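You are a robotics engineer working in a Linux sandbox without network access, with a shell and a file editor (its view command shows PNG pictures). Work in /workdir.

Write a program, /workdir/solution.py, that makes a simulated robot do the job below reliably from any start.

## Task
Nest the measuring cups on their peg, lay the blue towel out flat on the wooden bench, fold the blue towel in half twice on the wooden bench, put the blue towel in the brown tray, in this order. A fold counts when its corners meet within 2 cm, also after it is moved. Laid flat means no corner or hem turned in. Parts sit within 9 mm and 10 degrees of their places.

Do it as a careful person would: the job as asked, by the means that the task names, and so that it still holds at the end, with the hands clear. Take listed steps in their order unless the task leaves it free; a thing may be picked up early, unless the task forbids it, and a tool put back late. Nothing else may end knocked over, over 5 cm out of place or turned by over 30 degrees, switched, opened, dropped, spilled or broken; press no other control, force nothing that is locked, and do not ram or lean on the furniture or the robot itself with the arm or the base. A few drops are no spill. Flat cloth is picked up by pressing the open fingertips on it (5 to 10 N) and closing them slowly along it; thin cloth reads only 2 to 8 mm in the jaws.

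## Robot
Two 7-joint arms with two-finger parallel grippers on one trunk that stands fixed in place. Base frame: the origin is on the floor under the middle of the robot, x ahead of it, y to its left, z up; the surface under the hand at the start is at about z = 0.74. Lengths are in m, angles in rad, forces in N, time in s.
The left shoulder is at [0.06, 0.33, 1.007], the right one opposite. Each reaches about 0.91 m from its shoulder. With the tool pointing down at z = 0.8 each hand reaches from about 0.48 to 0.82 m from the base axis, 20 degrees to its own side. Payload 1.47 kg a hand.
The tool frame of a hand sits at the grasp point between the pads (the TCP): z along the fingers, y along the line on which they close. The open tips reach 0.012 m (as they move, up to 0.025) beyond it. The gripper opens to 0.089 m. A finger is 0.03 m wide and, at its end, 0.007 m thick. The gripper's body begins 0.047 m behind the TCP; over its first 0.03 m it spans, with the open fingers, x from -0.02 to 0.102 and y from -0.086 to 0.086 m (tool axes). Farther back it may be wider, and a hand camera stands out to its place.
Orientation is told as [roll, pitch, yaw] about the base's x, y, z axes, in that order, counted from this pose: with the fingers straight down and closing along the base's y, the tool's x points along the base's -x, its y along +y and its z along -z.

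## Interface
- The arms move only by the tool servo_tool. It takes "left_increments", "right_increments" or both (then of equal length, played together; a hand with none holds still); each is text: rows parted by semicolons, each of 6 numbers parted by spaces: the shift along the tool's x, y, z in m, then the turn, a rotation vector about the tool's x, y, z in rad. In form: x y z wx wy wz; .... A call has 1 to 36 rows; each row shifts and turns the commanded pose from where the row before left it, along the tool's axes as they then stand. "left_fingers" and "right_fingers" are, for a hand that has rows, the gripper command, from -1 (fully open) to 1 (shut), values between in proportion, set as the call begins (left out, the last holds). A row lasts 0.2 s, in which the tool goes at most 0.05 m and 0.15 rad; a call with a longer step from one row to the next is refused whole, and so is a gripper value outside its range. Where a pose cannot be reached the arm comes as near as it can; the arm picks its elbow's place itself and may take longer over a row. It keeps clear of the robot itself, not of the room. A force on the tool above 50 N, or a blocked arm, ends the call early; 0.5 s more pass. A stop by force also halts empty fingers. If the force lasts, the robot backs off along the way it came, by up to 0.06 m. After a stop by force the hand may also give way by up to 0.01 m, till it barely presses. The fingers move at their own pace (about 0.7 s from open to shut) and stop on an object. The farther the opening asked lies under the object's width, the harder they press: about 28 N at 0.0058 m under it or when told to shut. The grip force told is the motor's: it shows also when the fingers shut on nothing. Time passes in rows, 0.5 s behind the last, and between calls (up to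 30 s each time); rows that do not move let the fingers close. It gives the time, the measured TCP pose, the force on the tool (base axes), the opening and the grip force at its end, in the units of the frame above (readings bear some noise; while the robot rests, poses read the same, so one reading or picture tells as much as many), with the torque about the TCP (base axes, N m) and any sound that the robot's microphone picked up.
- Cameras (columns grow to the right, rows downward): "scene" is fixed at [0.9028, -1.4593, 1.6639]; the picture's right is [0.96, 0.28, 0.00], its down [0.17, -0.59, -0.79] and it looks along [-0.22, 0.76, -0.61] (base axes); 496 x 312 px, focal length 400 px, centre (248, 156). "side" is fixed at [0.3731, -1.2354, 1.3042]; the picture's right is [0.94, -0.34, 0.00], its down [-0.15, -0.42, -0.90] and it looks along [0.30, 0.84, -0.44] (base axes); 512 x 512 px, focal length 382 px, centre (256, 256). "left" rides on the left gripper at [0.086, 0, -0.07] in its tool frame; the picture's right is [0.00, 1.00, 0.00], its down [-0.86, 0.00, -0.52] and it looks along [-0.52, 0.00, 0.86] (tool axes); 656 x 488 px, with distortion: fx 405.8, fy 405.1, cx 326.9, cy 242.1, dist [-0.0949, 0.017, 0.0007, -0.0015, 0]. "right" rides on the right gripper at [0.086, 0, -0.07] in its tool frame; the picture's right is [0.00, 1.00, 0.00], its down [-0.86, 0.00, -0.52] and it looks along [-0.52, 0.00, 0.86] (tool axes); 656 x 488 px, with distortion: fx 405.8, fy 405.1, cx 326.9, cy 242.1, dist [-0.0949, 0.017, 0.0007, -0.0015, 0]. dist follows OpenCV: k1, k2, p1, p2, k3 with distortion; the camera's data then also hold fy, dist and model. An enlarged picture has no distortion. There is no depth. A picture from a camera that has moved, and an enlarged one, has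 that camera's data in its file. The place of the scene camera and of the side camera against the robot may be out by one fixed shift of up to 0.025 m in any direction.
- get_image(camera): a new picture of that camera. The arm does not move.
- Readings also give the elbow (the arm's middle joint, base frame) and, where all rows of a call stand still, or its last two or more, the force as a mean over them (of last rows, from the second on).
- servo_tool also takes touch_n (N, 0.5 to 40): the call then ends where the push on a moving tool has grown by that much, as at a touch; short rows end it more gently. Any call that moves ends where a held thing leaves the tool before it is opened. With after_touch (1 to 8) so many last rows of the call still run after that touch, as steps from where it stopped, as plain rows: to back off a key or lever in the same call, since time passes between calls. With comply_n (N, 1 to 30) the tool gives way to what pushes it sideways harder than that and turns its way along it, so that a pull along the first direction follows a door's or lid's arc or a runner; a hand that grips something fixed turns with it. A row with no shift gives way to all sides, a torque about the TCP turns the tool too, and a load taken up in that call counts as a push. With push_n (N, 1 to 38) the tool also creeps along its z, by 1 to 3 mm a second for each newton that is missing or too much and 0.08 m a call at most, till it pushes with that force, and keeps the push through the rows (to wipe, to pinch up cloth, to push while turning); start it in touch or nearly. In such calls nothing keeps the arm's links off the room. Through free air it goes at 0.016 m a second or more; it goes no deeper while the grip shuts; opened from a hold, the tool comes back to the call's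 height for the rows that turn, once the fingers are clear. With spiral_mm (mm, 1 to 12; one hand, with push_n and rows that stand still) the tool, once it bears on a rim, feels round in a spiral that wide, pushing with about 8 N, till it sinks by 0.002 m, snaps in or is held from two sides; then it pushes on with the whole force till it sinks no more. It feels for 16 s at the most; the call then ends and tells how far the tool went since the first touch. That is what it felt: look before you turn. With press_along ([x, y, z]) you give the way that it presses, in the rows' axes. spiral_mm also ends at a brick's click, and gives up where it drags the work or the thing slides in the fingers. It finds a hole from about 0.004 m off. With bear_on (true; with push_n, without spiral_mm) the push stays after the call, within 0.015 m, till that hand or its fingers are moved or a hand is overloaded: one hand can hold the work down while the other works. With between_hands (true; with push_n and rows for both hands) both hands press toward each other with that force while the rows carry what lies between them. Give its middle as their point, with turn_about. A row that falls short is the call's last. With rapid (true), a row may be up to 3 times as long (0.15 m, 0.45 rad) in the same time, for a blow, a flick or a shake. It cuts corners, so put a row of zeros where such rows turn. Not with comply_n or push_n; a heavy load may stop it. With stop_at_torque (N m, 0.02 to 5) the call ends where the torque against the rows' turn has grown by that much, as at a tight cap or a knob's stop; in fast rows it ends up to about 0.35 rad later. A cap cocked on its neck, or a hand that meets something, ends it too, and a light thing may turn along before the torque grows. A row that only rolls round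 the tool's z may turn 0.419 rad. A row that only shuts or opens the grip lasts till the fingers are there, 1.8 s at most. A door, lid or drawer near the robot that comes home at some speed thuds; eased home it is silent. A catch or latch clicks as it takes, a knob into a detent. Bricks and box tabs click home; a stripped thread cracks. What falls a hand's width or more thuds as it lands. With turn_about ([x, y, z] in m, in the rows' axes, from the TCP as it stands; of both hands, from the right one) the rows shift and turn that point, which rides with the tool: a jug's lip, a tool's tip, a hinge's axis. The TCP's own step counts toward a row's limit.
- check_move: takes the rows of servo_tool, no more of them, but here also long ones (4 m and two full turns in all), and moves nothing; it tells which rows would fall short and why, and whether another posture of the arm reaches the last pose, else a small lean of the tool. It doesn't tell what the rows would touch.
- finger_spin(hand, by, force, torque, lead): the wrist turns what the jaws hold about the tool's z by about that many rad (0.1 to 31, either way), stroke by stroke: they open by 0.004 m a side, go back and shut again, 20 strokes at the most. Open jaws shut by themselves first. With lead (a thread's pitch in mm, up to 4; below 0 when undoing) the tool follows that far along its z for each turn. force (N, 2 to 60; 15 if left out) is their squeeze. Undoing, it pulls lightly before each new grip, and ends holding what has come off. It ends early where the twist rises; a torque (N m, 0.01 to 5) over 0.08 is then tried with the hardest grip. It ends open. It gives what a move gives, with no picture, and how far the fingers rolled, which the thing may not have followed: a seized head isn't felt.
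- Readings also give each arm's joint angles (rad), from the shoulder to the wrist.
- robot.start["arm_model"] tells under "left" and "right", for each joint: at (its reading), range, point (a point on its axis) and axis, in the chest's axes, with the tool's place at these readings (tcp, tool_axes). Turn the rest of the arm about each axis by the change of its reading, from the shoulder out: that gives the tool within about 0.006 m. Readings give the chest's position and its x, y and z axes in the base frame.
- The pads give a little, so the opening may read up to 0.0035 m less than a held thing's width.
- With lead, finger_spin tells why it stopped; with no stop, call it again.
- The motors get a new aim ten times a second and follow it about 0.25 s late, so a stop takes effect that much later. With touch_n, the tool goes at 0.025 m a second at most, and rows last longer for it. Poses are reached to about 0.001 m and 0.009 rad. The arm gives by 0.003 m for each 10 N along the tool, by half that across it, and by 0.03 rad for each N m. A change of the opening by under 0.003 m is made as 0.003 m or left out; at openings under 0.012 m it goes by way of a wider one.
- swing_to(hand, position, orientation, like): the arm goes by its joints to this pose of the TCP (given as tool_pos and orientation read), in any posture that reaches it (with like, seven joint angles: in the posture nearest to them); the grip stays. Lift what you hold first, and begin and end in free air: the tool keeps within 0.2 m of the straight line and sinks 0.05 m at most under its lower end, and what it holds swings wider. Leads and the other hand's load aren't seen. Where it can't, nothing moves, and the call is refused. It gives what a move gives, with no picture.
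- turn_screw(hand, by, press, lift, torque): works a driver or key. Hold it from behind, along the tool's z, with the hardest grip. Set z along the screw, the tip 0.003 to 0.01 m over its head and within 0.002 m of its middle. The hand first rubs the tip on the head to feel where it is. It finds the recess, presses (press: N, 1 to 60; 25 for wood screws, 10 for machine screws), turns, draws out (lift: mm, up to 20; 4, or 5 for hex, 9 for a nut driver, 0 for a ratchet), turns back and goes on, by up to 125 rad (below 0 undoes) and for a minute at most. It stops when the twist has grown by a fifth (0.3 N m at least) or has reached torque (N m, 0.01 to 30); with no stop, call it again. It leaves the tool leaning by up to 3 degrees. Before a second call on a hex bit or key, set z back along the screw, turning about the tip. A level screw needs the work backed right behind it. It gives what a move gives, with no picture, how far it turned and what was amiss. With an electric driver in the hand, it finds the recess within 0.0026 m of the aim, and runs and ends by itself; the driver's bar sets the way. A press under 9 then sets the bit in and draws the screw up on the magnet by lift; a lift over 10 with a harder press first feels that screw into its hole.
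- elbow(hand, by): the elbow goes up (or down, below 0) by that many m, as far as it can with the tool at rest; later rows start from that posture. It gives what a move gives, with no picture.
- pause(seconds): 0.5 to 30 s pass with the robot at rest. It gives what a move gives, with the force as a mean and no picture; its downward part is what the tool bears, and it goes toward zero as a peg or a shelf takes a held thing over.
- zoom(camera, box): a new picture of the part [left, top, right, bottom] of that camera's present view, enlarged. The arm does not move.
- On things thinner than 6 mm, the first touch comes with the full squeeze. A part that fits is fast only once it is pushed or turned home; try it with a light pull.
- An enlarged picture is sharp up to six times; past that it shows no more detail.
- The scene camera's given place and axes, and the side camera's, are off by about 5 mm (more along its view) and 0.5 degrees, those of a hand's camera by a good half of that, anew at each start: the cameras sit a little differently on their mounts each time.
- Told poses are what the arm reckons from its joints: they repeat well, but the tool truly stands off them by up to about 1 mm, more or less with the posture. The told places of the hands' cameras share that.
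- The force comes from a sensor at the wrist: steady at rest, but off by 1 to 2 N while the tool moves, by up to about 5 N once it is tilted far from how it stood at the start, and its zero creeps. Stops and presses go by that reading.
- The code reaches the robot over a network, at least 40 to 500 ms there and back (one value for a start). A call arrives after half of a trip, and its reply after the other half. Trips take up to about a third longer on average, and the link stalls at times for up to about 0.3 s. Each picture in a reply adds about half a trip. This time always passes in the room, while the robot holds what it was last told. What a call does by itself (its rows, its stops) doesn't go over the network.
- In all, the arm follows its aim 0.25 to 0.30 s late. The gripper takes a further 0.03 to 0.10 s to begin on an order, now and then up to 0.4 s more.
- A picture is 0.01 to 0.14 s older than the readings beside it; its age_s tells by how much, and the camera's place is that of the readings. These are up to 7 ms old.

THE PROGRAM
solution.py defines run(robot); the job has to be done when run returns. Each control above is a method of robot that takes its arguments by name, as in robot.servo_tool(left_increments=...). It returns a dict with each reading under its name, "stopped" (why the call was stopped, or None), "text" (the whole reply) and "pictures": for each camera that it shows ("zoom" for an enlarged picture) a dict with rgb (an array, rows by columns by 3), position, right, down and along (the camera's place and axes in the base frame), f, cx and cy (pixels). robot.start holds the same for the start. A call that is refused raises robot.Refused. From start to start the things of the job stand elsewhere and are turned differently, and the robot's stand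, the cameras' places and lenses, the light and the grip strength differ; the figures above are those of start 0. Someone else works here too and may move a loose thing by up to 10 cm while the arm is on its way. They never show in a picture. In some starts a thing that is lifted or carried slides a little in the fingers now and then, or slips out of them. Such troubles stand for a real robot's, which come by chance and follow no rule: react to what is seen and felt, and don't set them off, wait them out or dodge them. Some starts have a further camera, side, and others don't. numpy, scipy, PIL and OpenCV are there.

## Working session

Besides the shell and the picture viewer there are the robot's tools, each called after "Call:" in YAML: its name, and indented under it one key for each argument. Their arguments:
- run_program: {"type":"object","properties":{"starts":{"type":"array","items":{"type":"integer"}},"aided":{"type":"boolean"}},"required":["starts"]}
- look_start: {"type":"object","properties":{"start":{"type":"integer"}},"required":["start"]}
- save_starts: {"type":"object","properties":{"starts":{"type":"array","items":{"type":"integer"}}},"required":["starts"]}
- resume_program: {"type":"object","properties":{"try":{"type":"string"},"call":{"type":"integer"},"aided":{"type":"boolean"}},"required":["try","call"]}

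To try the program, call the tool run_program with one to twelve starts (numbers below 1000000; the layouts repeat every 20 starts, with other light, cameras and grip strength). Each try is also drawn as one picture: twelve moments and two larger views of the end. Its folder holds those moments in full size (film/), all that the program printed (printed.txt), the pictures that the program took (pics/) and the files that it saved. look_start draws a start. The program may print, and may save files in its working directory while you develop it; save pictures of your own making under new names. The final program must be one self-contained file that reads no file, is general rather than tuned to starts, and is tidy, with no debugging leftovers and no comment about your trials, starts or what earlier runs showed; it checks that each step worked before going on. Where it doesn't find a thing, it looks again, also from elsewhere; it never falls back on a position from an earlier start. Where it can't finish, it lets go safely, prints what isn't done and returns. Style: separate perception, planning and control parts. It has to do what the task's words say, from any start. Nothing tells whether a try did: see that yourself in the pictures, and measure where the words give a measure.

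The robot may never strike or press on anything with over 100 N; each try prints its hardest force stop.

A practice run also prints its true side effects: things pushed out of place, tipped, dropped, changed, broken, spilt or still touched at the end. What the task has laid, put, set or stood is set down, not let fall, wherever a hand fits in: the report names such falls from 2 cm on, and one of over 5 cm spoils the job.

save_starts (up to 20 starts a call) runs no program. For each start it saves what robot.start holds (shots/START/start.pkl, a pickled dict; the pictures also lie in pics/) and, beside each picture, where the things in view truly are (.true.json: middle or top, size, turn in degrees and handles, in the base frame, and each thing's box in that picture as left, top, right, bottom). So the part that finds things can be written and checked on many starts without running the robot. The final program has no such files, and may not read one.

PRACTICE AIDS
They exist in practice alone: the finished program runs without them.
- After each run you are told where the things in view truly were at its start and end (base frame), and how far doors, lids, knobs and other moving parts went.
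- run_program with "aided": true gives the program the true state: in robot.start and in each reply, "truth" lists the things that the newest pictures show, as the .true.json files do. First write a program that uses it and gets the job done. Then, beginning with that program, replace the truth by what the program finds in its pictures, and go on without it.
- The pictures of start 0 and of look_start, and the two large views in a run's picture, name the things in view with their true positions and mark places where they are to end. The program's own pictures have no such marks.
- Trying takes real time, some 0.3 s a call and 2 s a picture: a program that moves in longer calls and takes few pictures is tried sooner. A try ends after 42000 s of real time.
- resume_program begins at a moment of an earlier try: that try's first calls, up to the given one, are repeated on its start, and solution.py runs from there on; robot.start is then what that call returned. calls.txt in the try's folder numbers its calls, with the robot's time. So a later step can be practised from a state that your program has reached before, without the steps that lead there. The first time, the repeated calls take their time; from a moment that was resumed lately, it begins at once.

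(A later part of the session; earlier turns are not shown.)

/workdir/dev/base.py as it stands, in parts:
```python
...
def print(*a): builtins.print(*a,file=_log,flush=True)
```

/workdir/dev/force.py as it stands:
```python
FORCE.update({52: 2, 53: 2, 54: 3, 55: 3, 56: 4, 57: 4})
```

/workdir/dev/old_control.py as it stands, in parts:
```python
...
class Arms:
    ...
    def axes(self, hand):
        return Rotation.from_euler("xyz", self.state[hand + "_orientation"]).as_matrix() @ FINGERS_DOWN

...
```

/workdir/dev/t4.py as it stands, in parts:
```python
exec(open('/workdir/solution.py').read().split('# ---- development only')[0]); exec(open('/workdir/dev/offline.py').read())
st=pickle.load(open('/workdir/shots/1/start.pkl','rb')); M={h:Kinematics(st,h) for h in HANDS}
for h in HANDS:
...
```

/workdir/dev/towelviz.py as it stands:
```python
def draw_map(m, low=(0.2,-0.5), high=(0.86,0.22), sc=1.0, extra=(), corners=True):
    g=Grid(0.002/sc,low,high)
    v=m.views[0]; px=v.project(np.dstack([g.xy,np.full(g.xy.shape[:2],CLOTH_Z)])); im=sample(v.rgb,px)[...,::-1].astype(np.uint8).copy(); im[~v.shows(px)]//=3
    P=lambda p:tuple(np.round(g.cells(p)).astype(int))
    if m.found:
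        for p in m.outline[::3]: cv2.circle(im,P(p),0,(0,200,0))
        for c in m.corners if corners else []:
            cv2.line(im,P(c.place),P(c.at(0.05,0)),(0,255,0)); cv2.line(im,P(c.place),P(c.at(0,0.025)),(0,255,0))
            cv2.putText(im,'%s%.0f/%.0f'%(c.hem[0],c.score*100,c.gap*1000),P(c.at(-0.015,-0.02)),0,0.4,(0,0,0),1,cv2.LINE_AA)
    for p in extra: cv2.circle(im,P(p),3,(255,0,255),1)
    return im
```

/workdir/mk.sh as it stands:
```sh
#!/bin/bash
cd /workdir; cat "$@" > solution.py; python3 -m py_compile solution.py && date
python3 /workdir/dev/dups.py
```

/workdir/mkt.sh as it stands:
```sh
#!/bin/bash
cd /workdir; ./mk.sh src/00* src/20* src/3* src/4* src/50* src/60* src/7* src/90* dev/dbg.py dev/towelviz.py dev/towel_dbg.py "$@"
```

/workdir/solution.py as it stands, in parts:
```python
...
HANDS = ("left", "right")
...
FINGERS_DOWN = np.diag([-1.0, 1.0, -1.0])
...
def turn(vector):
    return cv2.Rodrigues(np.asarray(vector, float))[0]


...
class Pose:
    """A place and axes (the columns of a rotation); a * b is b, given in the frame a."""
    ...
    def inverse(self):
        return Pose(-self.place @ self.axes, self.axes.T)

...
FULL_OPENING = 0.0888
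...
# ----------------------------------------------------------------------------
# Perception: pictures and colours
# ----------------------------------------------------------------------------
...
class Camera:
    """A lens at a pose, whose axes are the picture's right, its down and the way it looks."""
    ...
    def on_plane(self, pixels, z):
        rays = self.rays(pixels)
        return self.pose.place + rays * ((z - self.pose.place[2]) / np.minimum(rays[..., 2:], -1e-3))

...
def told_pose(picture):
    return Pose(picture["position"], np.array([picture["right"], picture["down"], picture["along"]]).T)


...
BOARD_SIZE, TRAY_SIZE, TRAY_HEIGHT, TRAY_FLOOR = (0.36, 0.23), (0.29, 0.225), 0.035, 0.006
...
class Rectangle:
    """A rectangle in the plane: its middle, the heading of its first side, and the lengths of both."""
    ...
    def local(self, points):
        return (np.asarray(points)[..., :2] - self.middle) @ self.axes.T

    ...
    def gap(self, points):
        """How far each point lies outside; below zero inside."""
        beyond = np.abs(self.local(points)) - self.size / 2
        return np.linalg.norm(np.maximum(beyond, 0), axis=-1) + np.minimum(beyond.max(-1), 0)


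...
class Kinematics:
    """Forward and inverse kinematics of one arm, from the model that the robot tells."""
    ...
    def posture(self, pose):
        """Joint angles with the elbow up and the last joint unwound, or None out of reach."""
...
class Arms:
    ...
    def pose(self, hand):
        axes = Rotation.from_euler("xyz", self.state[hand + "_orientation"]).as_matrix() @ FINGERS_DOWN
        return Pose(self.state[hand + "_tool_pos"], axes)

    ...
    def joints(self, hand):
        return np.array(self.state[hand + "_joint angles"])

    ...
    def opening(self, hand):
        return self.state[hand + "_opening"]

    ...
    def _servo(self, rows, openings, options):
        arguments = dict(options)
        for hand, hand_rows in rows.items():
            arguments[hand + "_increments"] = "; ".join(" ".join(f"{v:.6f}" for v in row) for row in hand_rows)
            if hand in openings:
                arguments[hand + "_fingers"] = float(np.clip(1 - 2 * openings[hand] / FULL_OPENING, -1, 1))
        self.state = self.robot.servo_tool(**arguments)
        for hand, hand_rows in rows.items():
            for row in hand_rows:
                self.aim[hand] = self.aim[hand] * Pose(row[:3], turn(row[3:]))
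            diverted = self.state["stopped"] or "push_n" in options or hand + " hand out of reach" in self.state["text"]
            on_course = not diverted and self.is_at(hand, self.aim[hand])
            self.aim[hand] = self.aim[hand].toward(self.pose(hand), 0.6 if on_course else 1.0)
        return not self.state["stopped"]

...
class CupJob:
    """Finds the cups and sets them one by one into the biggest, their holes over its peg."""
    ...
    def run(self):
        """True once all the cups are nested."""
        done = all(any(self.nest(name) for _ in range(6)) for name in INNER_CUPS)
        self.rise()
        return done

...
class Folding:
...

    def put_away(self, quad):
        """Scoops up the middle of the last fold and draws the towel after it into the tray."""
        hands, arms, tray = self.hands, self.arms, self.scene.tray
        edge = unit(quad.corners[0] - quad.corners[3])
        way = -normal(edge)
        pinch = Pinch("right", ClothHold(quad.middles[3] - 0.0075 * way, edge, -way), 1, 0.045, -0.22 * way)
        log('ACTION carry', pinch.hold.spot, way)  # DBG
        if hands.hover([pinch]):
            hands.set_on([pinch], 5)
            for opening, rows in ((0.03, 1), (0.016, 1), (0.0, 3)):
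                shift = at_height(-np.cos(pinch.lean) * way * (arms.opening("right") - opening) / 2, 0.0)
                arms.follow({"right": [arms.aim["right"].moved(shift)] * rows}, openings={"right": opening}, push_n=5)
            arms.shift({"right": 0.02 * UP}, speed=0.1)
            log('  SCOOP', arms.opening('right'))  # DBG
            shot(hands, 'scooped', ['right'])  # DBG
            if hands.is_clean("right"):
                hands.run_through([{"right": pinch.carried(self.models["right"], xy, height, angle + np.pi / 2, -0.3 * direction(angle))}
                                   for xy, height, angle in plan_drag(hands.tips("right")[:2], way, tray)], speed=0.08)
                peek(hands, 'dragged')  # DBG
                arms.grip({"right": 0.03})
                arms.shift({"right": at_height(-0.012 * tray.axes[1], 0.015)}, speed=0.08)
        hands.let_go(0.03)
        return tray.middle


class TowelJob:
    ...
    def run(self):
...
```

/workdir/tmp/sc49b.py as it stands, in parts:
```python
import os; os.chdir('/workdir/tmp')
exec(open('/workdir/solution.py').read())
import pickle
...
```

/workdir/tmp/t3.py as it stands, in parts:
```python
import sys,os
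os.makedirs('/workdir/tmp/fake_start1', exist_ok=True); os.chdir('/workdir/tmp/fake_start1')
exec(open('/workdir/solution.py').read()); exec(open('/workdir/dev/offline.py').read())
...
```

View /workdir/tmp/a.png

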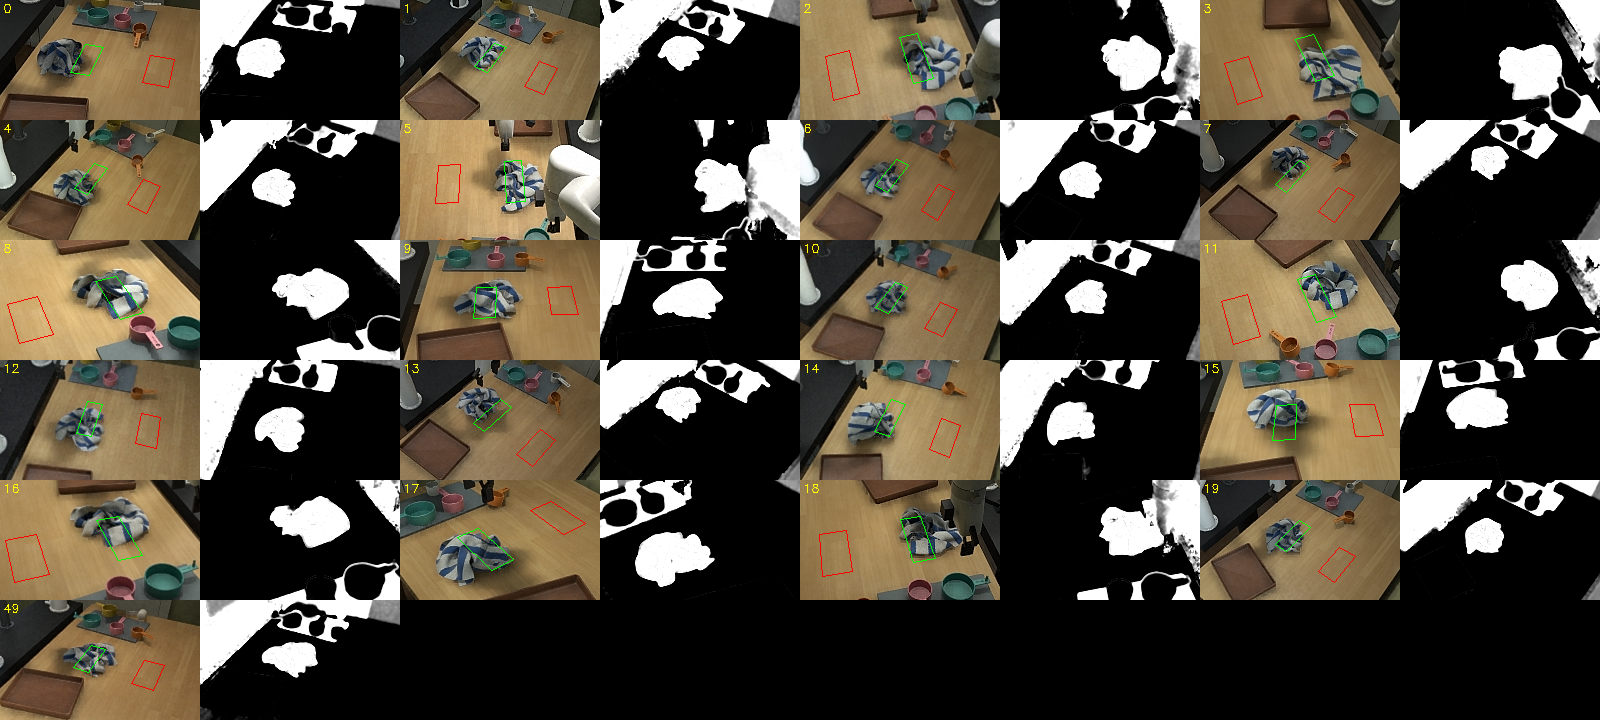

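```bash
cd /workdir; cat > dev/fake.py <<'EOF'
"""A kinematic stand-in for the robot with painted pictures, to catch plain coding errors before a try."""
import pickle, sys, os, inspect
os.makedirs('/workdir/tmp/fake_start1', exist_ok=True); os.chdir('/workdir/tmp/fake_start1'); open('log.txt','w').close()
exec(open('/workdir/solution.py').read())
WOOD, BLU, WHI, BRO, GRE = (190, 150, 95), (50, 85, 150), (185, 180, 165), (120, 85, 65), (110, 120, 120)
class Fake:
    class Refused(Exception): pass
    def __init__(s):
        s.start = pickle.load(open('/workdir/shots/1/start.pkl','rb')); s.st = dict(s.start); s.st.pop('pictures')
        s.M = {h: Kinematics(s.start, h) for h in HANDS}
        s.cam = {h: s.pose(h).inverse() * told_pose(s.start['pictures'][h]) for h in HANDS}
        s.stage = 0; s.tray = Rectangle((0.45, -0.42), 0.05, TRAY_SIZE); s.board = Rectangle((0.5, 0.36), 0.0, BOARD_SIZE)
    def pose(s,h): return Pose(s.st[h+'_tool_pos'], Rotation.from_euler('xyz', s.st[h+'_orientation']).as_matrix() @ FINGERS_DOWN)
    def put(s,h,p):
        s.st[h+'_tool_pos']=list(p.place); s.st[h+'_orientation']=list(Rotation.from_matrix(p.axes@FINGERS_DOWN).as_euler('xyz'))
        j=s.M[h].posture(p)
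        if j is None: print('OUT OF REACH',h,p.place,p.axes[:,2])
        else: s.st[h+'_joint angles']=list(j)
    def servo_tool(s, **kw):
        names=[f.function for f in inspect.stack()]
        for n,k in (('spread',1),('smooth',2),('first',3),('second',4),('put_away',5)):
            if n in names and 'seek' not in names: s.stage=k
        for h in HANDS:
            if h+'_increments' in kw:
                p=s.pose(h); rows=[np.array(r.split(),float) for r in kw[h+'_increments'].split(';')]
                for r in rows:
                    assert np.linalg.norm(r[:3])<=0.05 and np.linalg.norm(r[3:])<=0.15; p=p*Pose(r[:3],turn(r[3:]))
                s.put(h,p)
                if h+'_fingers' in kw: s.st[h+'_opening']=max(0.0035,(1-kw[h+'_fingers'])/2*FULL_OPENING)
        s.st['time']+=0.5+0.2*len(rows); return dict(s.st,stopped=None,text='')
    def pause(s,seconds): return dict(s.st,stopped=None,text='')
    def swing_to(s,hand,position,orientation,like): s.put(hand,Pose(position,Rotation.from_euler('xyz',orientation).as_matrix()@FINGERS_DOWN)); return s.pause(0)
    def get_image(s,camera):
        p=dict(s.start['pictures'][camera])
        if camera in HANDS:
            q=s.pose(camera)*s.cam[camera]; p.update(position=q.place,right=q.axes[:,0],down=q.axes[:,1],along=q.axes[:,2])
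        c=Camera(p,told_pose(p)); px=np.dstack(np.meshgrid(*map(np.arange,c.size))); xy=c.on_plane(px,0.742)[...,:2]
        im=np.zeros(xy.shape[:2]+(3,),np.uint8)+30; im[xy[...,0]>0.216]=WOOD
        im[s.tray.gap(c.on_plane(px,0.775))<0]=BRO; im[s.board.gap(xy)<0]=GRE
        t=[Rectangle((0.5,-0.03),0.2,(0.42,0.33)),Rectangle((0.36,-0.03),0,(0.45,0.336)),Rectangle((0.48,-0.03),0,(0.45,0.336)),Rectangle((0.39,-0.03),0,(0.23,0.338)),Rectangle((0.44,-0.03),np.pi/2,(0.229,0.173)),Rectangle(s.tray.middle,0.05,(0.232,0.177))][s.stage]
        u=t.local(xy)[...,0]+t.size[0]/2; on=(t.gap(xy)<0)&(xy[...,0]>0.216)
        im[on]=WHI; im[on&((u+0.002)%0.065<0.021)]=BLU
        p['rgb']=cv2.GaussianBlur(im,(0,0),0.8); return {'pictures':{camera:p}}
CupJob.run=lambda self: self.nested.update({n:Pose() for n in INNER_CUPS}) or True
SKIP_CUPS=lambda job: False
run(Fake())
EOF
time python3 dev/fake.py; grep -v "^#" tmp/fake_start1/log.txt | cut -c1-200 | head -70
```

```text
The job is done.
CUPS True
TRAY [ 0.449 -0.42 ] 0.049 None
SCENE edge 0.216 lane -0.028 [0.481 0.012] 0.0
ATTEMPT 0 lane -0.028 width 0.545 [0.481 0.012] 0.0
LOOK 1 call 16 t=17 held [] area 0.925 open None [('0.99', ''), ('0.99', '')] None
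  QUAD sides [0.421 0.331 0.422 0.332] gaps [2. 2. 1. 3.] len [422 422 422 422 422 422 422 422 422 422] wid [332 333 331 334 333 333 331 330 333 332]
ACTION hem -0.96 best -0.99 ['', ''] faces [-1, -1] lean [np.float64(0.0), np.float64(0.0)] took 0.2
  PINCH {'left': 0.0035, 'right': 0.0035} [0.0, 0.1]
  SPAN 0.296 of 0.296 [0. 0. 0.] [0. 0. 0.]
  COVER 1.00 True call 31
LOOK 2 call 37 t=44 held [] area 0.818 open None [] None
ACTION smooth far [array([121.,   0.]), array([121.,   0.])]
LOOK 3 call 44 t=58 held [] area 1.007 open None [('0.99', ''), ('0.75', '')] None
  QUAD sides [0.452 0.338 0.452 0.338] gaps [1. 3. 1. 3.] len [452 452 452 452 452 452 452 452 452 452] wid [340 336 338 334 334 338 334 336 338 338]
ACTION smooth near [array([-5., -1.]), array([-5.,  1.])]
LOOK 4 call 51 t=69 held [] area 1.007 open None [('0.99', ''), ('0.75', '')] None
  QUAD sides [0.452 0.338 0.452 0.338] gaps [1. 3. 1. 3.] len [452 452 452 452 452 452 452 452 452 452] wid [340 336 338 334 334 338 334 336 338 338]
  CURLS [2, 3, 0, 2] call 57 
ACTION fold1
  PINCH {'left': 0.0035, 'right': 0.0035} [0.0, 0.1]
LOOK 5 call 77 t=109 held [] area 0.521 open None  None
  QUAD sides [0.232 0.338 0.232 0.338] gaps [1. 1. 1. 1.] len [232 232 232 232 232 232 232 232 232 232] wid [342 338 338 342 338 338 342 340 338 342]
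RESULT 1 -> 2 t=109 blue short [3, 3] tray 0.00
ACTION fold2
  CLOSED 0.0035
  SHOT 1 tent None None
  CLASP 0.0035
  SHOT 2 both None None
LOOK 6 call 105 t=145 held [] area 0.268 open None  None
  QUAD sides [0.174 0.232 0.174 0.232] gaps [3. 1. 1. 3.] len [176 174 174 176 174 174 176 174 174 176] wid [232 232 232 232 232 232 232 232 232 232]
RESULT 2 -> 3 t=145 blue short [4] tray 0.00
TRAY [ 0.449 -0.42 ] 0.049 None
ACTION carry [ 0.52  -0.031] [1. 0.]
  SCOOP 0.0035
  SHOT 3 scooped None None
LOOK 7 call 124 t=174 held [] area 0.273 open None  None
  QUAD sides [0.234 0.177 0.232 0.178] gaps [3. 2. 2. 4.] len [234 234 232 234 232 232 231 232 234 232] wid [178 177 178 178 178 176 176 178 178 178]
RESULT 3 -> 4 t=174 blue short [3] tray 1.00
END () t=177
real	0m8.013s
user	0m7.836s
sys	0m0.488s
```

```bash
cd /workdir; ./mkt.sh dev/force.py; cp -r src src_bak_040; df -h /workdir | tail -1
```

```text
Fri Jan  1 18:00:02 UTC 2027
/dev/vda        252G  2.2G   80G   3% /
```

Call:
run_program:
  starts: [52,53,54,55,56,57,58,59,60,61,62,63]
  aided: true

```text
start 52: the program ran to its end; ended at 2225 s after 1124 calls; force stops 0; side effects: none; picture: runs/041_start52/film.png
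truly, at the start (base frame, m): teal measuring cup middle [0.353, 0.239, 0.784], turned -90.0 degrees; yellow measuring cup middle [0.31, 0.406, 0.772], turned -144.0 degrees; pink measuring cup middle [0.5, 0.258, 0.772], turned 180.0 degrees; orange measuring cup middle [0.695, 0.173, 0.76], turned 103.0 degrees; white measuring cup middle [0.497, 0.416, 0.772], turned -168.0 degrees; blue towel middle [0.445, -0.128, 0.759], its own corners [[0.539, -0.214, 0.741], [0.456, -0.071, 0.741], [0.518, -0.058, 0.756], [0.326, -0.213, 0.741]], 30% lying open; wooden bench top [0.615, -0.11, 0.74], turned -90.0 degrees; linen tray top [0.419, -0.492, 0.746], turned -83.0 degrees; cup board middle [0.45, 0.297, 0.746], turned -90.0 degrees
truly, at the end (base frame, m): teal measuring cup middle [0.366, 0.239, 0.784], turned -89.0 degrees; yellow measuring cup middle [0.363, 0.24, 0.777], turned -88.0 degrees; pink measuring cup middle [0.36, 0.24, 0.782], turned -87.0 degrees; orange measuring cup middle [0.356, 0.238, 0.787], turned -89.0 degrees; white measuring cup middle [0.352, 0.237, 0.792], turned -90.0 degrees; blue towel middle [0.415, -0.486, 0.75], its own corners [[0.3, -0.422, 0.747], [0.309, -0.409, 0.747], [0.303, -0.412, 0.753], [0.303, -0.42, 0.755]], 26% lying open; wooden bench top [0.615, -0.11, 0.74], turned -90.0 degrees; linen tray top [0.419, -0.492, 0.746], turned -83.0 degrees; brown tray middle [0.419, -0.492, 0.757], turned -83.0 degrees; cup board middle [0.464, 0.3, 0.746], turned -88.0 degrees
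The job is done.

start 53: the program ran to its end; ended at 725 s after 375 calls; force stops 0; side effects: none; picture: runs/041_start53/film.png
truly, at the start (base frame, m): teal measuring cup middle [0.373, 0.189, 0.784], turned -83.0 degrees; yellow measuring cup middle [0.335, 0.376, 0.772], turned -141.0 degrees; pink measuring cup middle [0.505, 0.226, 0.772], turned -173.0 degrees; orange measuring cup middle [0.685, 0.184, 0.76], turned 51.0 degrees; white measuring cup middle [0.617, 0.324, 0.772], turned 81.0 degrees; blue towel middle [0.371, -0.082, 0.761], its own corners [[0.462, -0.164, 0.741], [0.386, -0.009, 0.741], [0.412, -0.04, 0.768], [0.274, -0.188, 0.741]], 25% lying open; wooden bench top [0.615, -0.11, 0.74], turned -90.0 degrees; linen tray top [0.397, -0.45, 0.746], turned -85.0 degrees; cup board middle [0.451, 0.259, 0.746], turned -83.0 degrees
truly, at the end (base frame, m): teal measuring cup middle [0.373, 0.189, 0.784], turned -83.0 degrees; yellow measuring cup middle [0.368, 0.189, 0.777], turned -83.0 degrees; pink measuring cup middle [0.365, 0.189, 0.782], turned -83.0 degrees; orange measuring cup middle [0.362, 0.187, 0.787], turned -83.0 degrees; white measuring cup middle [0.359, 0.188, 0.792], turned -84.0 degrees; blue towel middle [0.399, -0.449, 0.75], its own corners [[0.287, -0.378, 0.747], [0.291, -0.368, 0.75], [0.292, -0.368, 0.751], [0.291, -0.374, 0.755]], 26% lying open; wooden bench top [0.615, -0.11, 0.74], turned -90.0 degrees; linen tray top [0.397, -0.45, 0.746], turned -85.0 degrees; brown tray middle [0.397, -0.45, 0.757], turned -85.0 degrees; cup board middle [0.451, 0.259, 0.746], turned -83.0 degrees
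The job is done.

start 54: the program ran to its end; ended at 2203 s after 1095 calls; force stops 0; side effects: none; picture: runs/041_start54/film.png
truly, at the start (base frame, m): teal measuring cup middle [0.343, 0.305, 0.784], turned -72.0 degrees; yellow measuring cup middle [0.362, 0.467, 0.772], turned -85.0 degrees; pink measuring cup middle [0.521, 0.374, 0.772], turned -175.0 degrees; orange measuring cup middle [0.712, 0.319, 0.757], turned 94.0 degrees; white measuring cup middle [0.614, 0.516, 0.772], turned 83.0 degrees; blue towel middle [0.398, -0.031, 0.759], its own corners [[0.521, -0.051, 0.741], [0.394, 0.033, 0.758], [0.424, 0.053, 0.765], [0.324, -0.177, 0.741]], 32% lying open; wooden bench top [0.615, 0.04, 0.74], turned -90.0 degrees; linen tray top [0.425, -0.349, 0.746], turned -65.0 degrees; cup board middle [0.468, 0.408, 0.746], turned -85.0 degrees
truly, at the end (base frame, m): teal measuring cup middle [0.343, 0.305, 0.784], turned -72.0 degrees; yellow measuring cup middle [0.338, 0.304, 0.777], turned -72.0 degrees; pink measuring cup middle [0.335, 0.303, 0.782], turned -72.0 degrees; orange measuring cup middle [0.332, 0.301, 0.787], turned -71.0 degrees; white measuring cup middle [0.329, 0.301, 0.792], turned -71.0 degrees; blue towel middle [0.417, -0.349, 0.75], its own corners [[0.289, -0.317, 0.749], [0.291, -0.318, 0.748], [0.286, -0.332, 0.756], [0.314, -0.324, 0.75]], 26% lying open; wooden bench top [0.615, 0.04, 0.74], turned -90.0 degrees; linen tray top [0.425, -0.349, 0.746], turned -65.0 degrees; brown tray middle [0.425, -0.349, 0.757], turned -65.0 degrees; cup board middle [0.468, 0.408, 0.746], turned -85.0 degrees
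The job is done.

start 55: the program ran to its end; ended at 1383 s after 682 calls; force stops 0; side effects: none; picture: runs/041_start55/film.png
truly, at the start (base frame, m): teal measuring cup middle [0.371, 0.284, 0.784], turned -77.0 degrees; yellow measuring cup middle [0.339, 0.459, 0.772], turned -125.0 degrees; pink measuring cup middle [0.528, 0.322, 0.772], turned -134.0 degrees; orange measuring cup middle [0.702, 0.328, 0.757], turned 111.0 degrees; white measuring cup middle [0.527, 0.509, 0.772], turned 163.0 degrees; blue towel middle [0.467, 0.046, 0.76], its own corners [[0.565, -0.033, 0.742], [0.468, 0.096, 0.741], [0.508, 0.103, 0.761], [0.375, -0.062, 0.742]], 28% lying open; wooden bench top [0.615, -0.01, 0.74], turned -90.0 degrees; linen tray top [0.402, -0.382, 0.746], turned -79.0 degrees; cup board middle [0.451, 0.362, 0.746], turned -77.0 degrees
truly, at the end (base frame, m): teal measuring cup middle [0.37, 0.283, 0.784], turned -76.0 degrees; yellow measuring cup middle [0.365, 0.283, 0.777], turned -76.0 degrees; pink measuring cup middle [0.365, 0.282, 0.782], turned -77.0 degrees; orange measuring cup middle [0.359, 0.282, 0.787], turned -76.0 degrees; white measuring cup middle [0.357, 0.281, 0.792], turned -76.0 degrees; blue towel middle [0.401, -0.375, 0.75], its own corners [[0.283, -0.306, 0.752], [0.287, -0.311, 0.763], [0.283, -0.312, 0.747], [0.29, -0.306, 0.747]], 26% lying open; wooden bench top [0.615, -0.01, 0.74], turned -90.0 degrees; linen tray top [0.402, -0.382, 0.746], turned -79.0 degrees; brown tray middle [0.402, -0.382, 0.757], turned -79.0 degrees; cup board middle [0.451, 0.362, 0.746], turned -77.0 degrees
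The job is done.

start 56: the program ran to its end; ended at 1387 s after 682 calls; force stops 0; side effects: none; picture: runs/041_start56/film.png
truly, at the start (base frame, m): teal measuring cup middle [0.387, 0.201, 0.784], turned -85.0 degrees; yellow measuring cup middle [0.345, 0.385, 0.769], turned 96.0 degrees; pink measuring cup middle [0.532, 0.234, 0.772], turned -175.0 degrees; orange measuring cup middle [0.681, 0.248, 0.76], turned -126.0 degrees; white measuring cup middle [0.527, 0.399, 0.772], turned 124.0 degrees; blue towel middle [0.455, -0.13, 0.76], its own corners [[0.576, -0.191, 0.741], [0.46, -0.075, 0.747], [0.5, -0.073, 0.761], [0.346, -0.253, 0.741]], 31% lying open; wooden bench top [0.615, -0.11, 0.74], turned -90.0 degrees; linen tray top [0.414, -0.437, 0.746], turned -101.0 degrees; cup board middle [0.478, 0.268, 0.746], turned -85.0 degrees
truly, at the end (base frame, m): teal measuring cup middle [0.387, 0.201, 0.784], turned -85.0 degrees; yellow measuring cup middle [0.382, 0.202, 0.777], turned -85.0 degrees; pink measuring cup middle [0.379, 0.201, 0.782], turned -85.0 degrees; orange measuring cup middle [0.377, 0.201, 0.787], turned -85.0 degrees; white measuring cup middle [0.374, 0.2, 0.792], turned -85.0 degrees; blue towel middle [0.409, -0.434, 0.75], its own corners [[0.315, -0.337, 0.747], [0.323, -0.332, 0.75], [0.321, -0.331, 0.752], [0.321, -0.35, 0.762]], 26% lying open; wooden bench top [0.615, -0.11, 0.74], turned -90.0 degrees; linen tray top [0.414, -0.437, 0.746], turned -101.0 degrees; brown tray middle [0.414, -0.437, 0.757], turned -101.0 degrees; cup board middle [0.478, 0.268, 0.746], turned -85.0 degrees
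The job is done.

start 57: the program ran to its end; ended at 1921 s after 935 calls; force stops 0; side effects: none; picture: runs/041_start57/film.png
truly, at the start (base frame, m): teal measuring cup middle [0.36, 0.23, 0.784], turned -88.0 degrees; yellow measuring cup middle [0.314, 0.419, 0.772], turned 177.0 degrees; pink measuring cup middle [0.506, 0.255, 0.772], turned -178.0 degrees; orange measuring cup middle [0.678, 0.183, 0.759], turned 119.0 degrees; white measuring cup middle [0.534, 0.395, 0.772], turned 119.0 degrees; blue towel middle [0.43, -0.077, 0.76], its own corners [[0.519, -0.158, 0.741], [0.462, -0.01, 0.754], [0.48, -0.032, 0.764], [0.326, -0.169, 0.741]], 28% lying open; wooden bench top [0.615, -0.11, 0.74], turned -90.0 degrees; linen tray top [0.429, -0.434, 0.746], turned -106.0 degrees; cup board middle [0.454, 0.292, 0.746], turned -88.0 degrees; brown tray middle [0.429, -0.434, 0.757], turned -106.0 degrees
truly, at the end (base frame, m): teal measuring cup middle [0.36, 0.23, 0.784], turned -88.0 degrees; yellow measuring cup middle [0.356, 0.228, 0.777], turned -88.0 degrees; pink measuring cup middle [0.352, 0.227, 0.782], turned -88.0 degrees; orange measuring cup middle [0.349, 0.228, 0.787], turned -90.0 degrees; white measuring cup middle [0.346, 0.227, 0.792], turned -89.0 degrees; blue towel middle [0.47, -0.046, 0.741], its own corners [[0.7, 0.116, 0.741], [0.247, 0.119, 0.754], [0.244, -0.206, 0.753], [0.678, -0.197, 0.741]], 100% lying open; wooden bench top [0.615, -0.11, 0.74], turned -90.0 degrees; linen tray top [0.429, -0.434, 0.746], turned -106.0 degrees; brown tray middle [0.429, -0.434, 0.757], turned -106.0 degrees; cup board middle [0.454, 0.292, 0.746], turned -88.0 degrees
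Not done: lay the towel flat, fold the towel in half, fold it in half again, put the towel in the tray.

start 58: the program ran to its end; ended at 962 s after 488 calls; force stops 0; side effects: none; picture: runs/041_start58/film.png
truly, at the start (base frame, m): teal measuring cup middle [0.338, 0.207, 0.784], turned -90.0 degrees; yellow measuring cup middle [0.345, 0.406, 0.765], turned -131.0 degrees; pink measuring cup middle [0.485, 0.227, 0.772], turned -180.0 degrees; orange measuring cup middle [0.701, 0.2, 0.76], turned 76.0 degrees; white measuring cup middle [0.582, 0.383, 0.772], turned 138.0 degrees; blue towel middle [0.382, -0.082, 0.761], its own corners [[0.464, -0.185, 0.751], [0.416, -0.026, 0.741], [0.464, -0.032, 0.767], [0.289, -0.173, 0.741]], 29% lying open; wooden bench top [0.615, -0.11, 0.74], turned -90.0 degrees; linen tray top [0.434, -0.418, 0.746], turned -78.0 degrees; cup board middle [0.435, 0.265, 0.746], turned -90.0 degrees
truly, at the end (base frame, m): teal measuring cup middle [0.34, 0.211, 0.784], turned -88.0 degrees; yellow measuring cup middle [0.335, 0.21, 0.777], turned -87.0 degrees; pink measuring cup middle [0.332, 0.209, 0.782], turned -88.0 degrees; orange measuring cup middle [0.329, 0.209, 0.787], turned -89.0 degrees; white measuring cup middle [0.326, 0.209, 0.792], turned -88.0 degrees; blue towel middle [0.432, -0.414, 0.75], its own corners [[0.312, -0.353, 0.749], [0.314, -0.357, 0.747], [0.314, -0.357, 0.752], [0.314, -0.353, 0.75]], 26% lying open; wooden bench top [0.615, -0.11, 0.74], turned -90.0 degrees; linen tray top [0.434, -0.418, 0.746], turned -78.0 degrees; brown tray middle [0.434, -0.418, 0.757], turned -78.0 degrees; cup board middle [0.435, 0.272, 0.746], turned -88.0 degrees
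The job is done.

start 59: the program ran to its end; ended at 1532 s after 726 calls; force stops 0; side effects: none; picture: runs/041_start59/film.png
truly, at the start (base frame, m): teal measuring cup middle [0.388, 0.235, 0.784], turned -119.0 degrees; yellow measuring cup middle [0.391, 0.443, 0.762], turned 175.0 degrees; pink measuring cup middle [0.543, 0.263, 0.772], turned -176.0 degrees; orange measuring cup middle [0.665, 0.171, 0.772], turned -21.0 degrees; white measuring cup middle [0.566, 0.443, 0.772], turned 170.0 degrees; blue towel middle [0.486, -0.116, 0.762], its own corners [[0.607, -0.145, 0.747], [0.479, -0.038, 0.747], [0.506, -0.052, 0.77], [0.472, -0.264, 0.741]], 26% lying open; wooden bench top [0.665, -0.06, 0.74], turned -90.0 degrees; linen tray top [0.468, -0.441, 0.746], turned -108.0 degrees; cup board middle [0.49, 0.297, 0.746], turned -86.0 degrees
truly, at the end (base frame, m): teal measuring cup middle [0.388, 0.235, 0.784], turned -119.0 degrees; yellow measuring cup middle [0.384, 0.237, 0.777], turned -119.0 degrees; pink measuring cup middle [0.381, 0.239, 0.782], turned -119.0 degrees; orange measuring cup middle [0.378, 0.241, 0.787], turned -119.0 degrees; white measuring cup middle [0.376, 0.243, 0.792], turned -119.0 degrees; blue towel middle [0.463, -0.438, 0.75], its own corners [[0.388, -0.328, 0.75], [0.389, -0.328, 0.748], [0.384, -0.33, 0.758], [0.385, -0.328, 0.751]], 26% lying open; wooden bench top [0.665, -0.06, 0.74], turned -90.0 degrees; linen tray top [0.468, -0.441, 0.746], turned -108.0 degrees; brown tray middle [0.468, -0.441, 0.757], turned -108.0 degrees; cup board middle [0.49, 0.297, 0.746], turned -86.0 degrees
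The job is done.

start 60: the program ran to its end; ended at 512 s after 283 calls; force stops 0; side effects: none; picture: runs/041_start60/film.png
truly, at the start (base frame, m): teal measuring cup middle [0.438, 0.175, 0.784], turned -91.0 degrees; yellow measuring cup middle [0.403, 0.353, 0.772], turned -114.0 degrees; pink measuring cup middle [0.585, 0.193, 0.772], turned 179.0 degrees; orange measuring cup middle [0.678, 0.066, 0.756], turned 1.0 degrees; white measuring cup middle [0.668, 0.331, 0.772], turned 101.0 degrees; blue towel middle [0.412, -0.174, 0.765], its own corners [[0.49, -0.258, 0.741], [0.449, -0.118, 0.76], [0.411, -0.122, 0.815], [0.359, -0.29, 0.742]], 22% lying open; wooden bench top [0.665, -0.16, 0.74], turned -90.0 degrees; linen tray top [0.472, -0.551, 0.746], turned -80.0 degrees; cup board middle [0.535, 0.232, 0.746], turned -91.0 degrees
truly, at the end (base frame, m): teal measuring cup middle [0.438, 0.175, 0.784], turned -91.0 degrees; yellow measuring cup middle [0.433, 0.175, 0.777], turned -90.0 degrees; pink measuring cup middle [0.43, 0.175, 0.782], turned -90.0 degrees; orange measuring cup middle [0.427, 0.177, 0.787], turned -90.0 degrees; white measuring cup middle [0.424, 0.176, 0.792], turned -91.0 degrees; blue towel middle [0.473, -0.549, 0.75], its own corners [[0.356, -0.48, 0.749], [0.359, -0.483, 0.747], [0.355, -0.483, 0.75], [0.358, -0.479, 0.75]], 26% lying open; wooden bench top [0.665, -0.16, 0.74], turned -90.0 degrees; linen tray top [0.472, -0.551, 0.746], turned -80.0 degrees; brown tray middle [0.472, -0.551, 0.757], turned -80.0 degrees; cup board middle [0.535, 0.232, 0.746], turned -91.0 degrees
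The job is done.

start 61: the program ran to its end; ended at 606 s after 330 calls; force stops 0; side effects: none; picture: runs/041_start61/film.png
truly, at the start (base frame, m): teal measuring cup middle [0.376, 0.245, 0.784], turned -93.0 degrees; yellow measuring cup middle [0.342, 0.414, 0.774], turned -36.0 degrees; pink measuring cup middle [0.528, 0.246, 0.772], turned -163.0 degrees; orange measuring cup middle [0.742, 0.291, 0.76], turned 142.0 degrees; white measuring cup middle [0.556, 0.413, 0.772], turned -145.0 degrees; blue towel middle [0.448, -0.02, 0.759], its own corners [[0.518, -0.128, 0.741], [0.47, 0.037, 0.741], [0.515, 0.026, 0.761], [0.332, -0.106, 0.742]], 29% lying open; wooden bench top [0.665, -0.06, 0.74], turned -90.0 degrees; linen tray top [0.459, -0.418, 0.746], turned -103.0 degrees; cup board middle [0.476, 0.299, 0.746], turned -93.0 degrees; brown tray middle [0.459, -0.418, 0.757], turned -103.0 degrees
truly, at the end (base frame, m): teal measuring cup middle [0.376, 0.245, 0.784], turned -93.0 degrees; yellow measuring cup middle [0.372, 0.245, 0.777], turned -93.0 degrees; pink measuring cup middle [0.368, 0.245, 0.782], turned -93.0 degrees; orange measuring cup middle [0.365, 0.246, 0.787], turned -93.0 degrees; white measuring cup middle [0.362, 0.245, 0.792], turned -93.0 degrees; blue towel middle [0.454, -0.409, 0.749], its own corners [[0.367, -0.304, 0.751], [0.366, -0.311, 0.753], [0.363, -0.31, 0.747], [0.369, -0.305, 0.747]], 26% lying open; wooden bench top [0.665, -0.06, 0.74], turned -90.0 degrees; linen tray top [0.459, -0.418, 0.746], turned -103.0 degrees; brown tray middle [0.459, -0.418, 0.757], turned -103.0 degrees; cup board middle [0.476, 0.299, 0.746], turned -93.0 degrees
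The job is done.

start 62: the program ran to its end; ended at 2162 s after 1068 calls; force stops 0; side effects: none; picture: runs/041_start62/film.png
truly, at the start (base frame, m): teal measuring cup middle [0.344, 0.186, 0.784], turned -90.0 degrees; yellow measuring cup middle [0.354, 0.348, 0.772], turned 158.0 degrees; pink measuring cup middle [0.49, 0.205, 0.772], turned -180.0 degrees; orange measuring cup middle [0.602, 0.197, 0.772], turned 23.0 degrees; white measuring cup middle [0.57, 0.346, 0.772], turned 124.0 degrees; blue towel middle [0.403, -0.055, 0.761], its own corners [[0.498, -0.135, 0.741], [0.423, 0.003, 0.752], [0.448, -0.009, 0.762], [0.335, -0.171, 0.742]], 27% lying open; wooden bench top [0.615, -0.11, 0.74], turned -90.0 degrees; linen tray top [0.424, -0.418, 0.746], turned -94.0 degrees; cup board middle [0.44, 0.244, 0.746], turned -90.0 degrees; brown tray middle [0.424, -0.418, 0.757], turned -94.0 degrees
truly, at the end (base frame, m): teal measuring cup middle [0.35, 0.19, 0.784], turned -90.0 degrees; yellow measuring cup middle [0.345, 0.19, 0.777], turned -90.0 degrees; pink measuring cup middle [0.342, 0.188, 0.782], turned -89.0 degrees; orange measuring cup middle [0.339, 0.188, 0.787], turned -90.0 degrees; white measuring cup middle [0.336, 0.188, 0.792], turned -90.0 degrees; blue towel middle [0.336, -0.088, 0.725], its own corners [[0.191, 0.074, 0.62], [0.516, 0.05, 0.741], [0.548, -0.253, 0.741], [0.192, -0.251, 0.63]], 76% lying open; wooden bench top [0.615, -0.11, 0.74], turned -90.0 degrees; linen tray top [0.427, -0.433, 0.746], turned -97.0 degrees; brown tray middle [0.427, -0.433, 0.757], turned -97.0 degrees; cup board middle [0.447, 0.249, 0.746], turned -90.0 degrees
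Not done: lay the towel flat, fold the towel in half, fold it in half again, put the towel in the tray.

start 63: the program ran to its end; ended at 872 s after 398 calls; force stops 0; side effects: none; picture: runs/041_start63/film.png
truly, at the start (base frame, m): teal measuring cup middle [0.407, 0.136, 0.784], turned -15.0 degrees; yellow measuring cup middle [0.496, 0.399, 0.768], turned 101.0 degrees; pink measuring cup middle [0.535, 0.227, 0.772], turned -180.0 degrees; orange measuring cup middle [0.712, 0.135, 0.756], turned 69.0 degrees; white measuring cup middle [0.661, 0.321, 0.772], turned 21.0 degrees; blue towel middle [0.475, -0.034, 0.759], its own corners [[0.553, -0.141, 0.741], [0.515, 0.031, 0.741], [0.579, 0.073, 0.76], [0.318, -0.08, 0.741]], 33% lying open; wooden bench top [0.665, -0.11, 0.74], turned -90.0 degrees; linen tray top [0.472, -0.387, 0.746], turned -108.0 degrees; cup board middle [0.485, 0.265, 0.746], turned -90.0 degrees; brown tray middle [0.472, -0.387, 0.757], turned -108.0 degrees
truly, at the end (base frame, m): teal measuring cup middle [0.407, 0.135, 0.784], turned -15.0 degrees; yellow measuring cup middle [0.406, 0.131, 0.777], turned -15.0 degrees; pink measuring cup middle [0.404, 0.128, 0.782], turned -15.0 degrees; orange measuring cup middle [0.404, 0.125, 0.787], turned -15.0 degrees; white measuring cup middle [0.403, 0.122, 0.792], turned -15.0 degrees; blue towel middle [0.467, -0.4, 0.75], its own corners [[0.388, -0.294, 0.747], [0.404, -0.284, 0.751], [0.396, -0.282, 0.752], [0.398, -0.287, 0.753]], 27% lying open; wooden bench top [0.665, -0.11, 0.74], turned -90.0 degrees; linen tray top [0.47, -0.4, 0.746], turned -109.0 degrees; brown tray middle [0.47, -0.4, 0.757], turned -109.0 degrees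; cup board middle [0.485, 0.265, 0.746], turned -90.0 degrees
The job is done.
```

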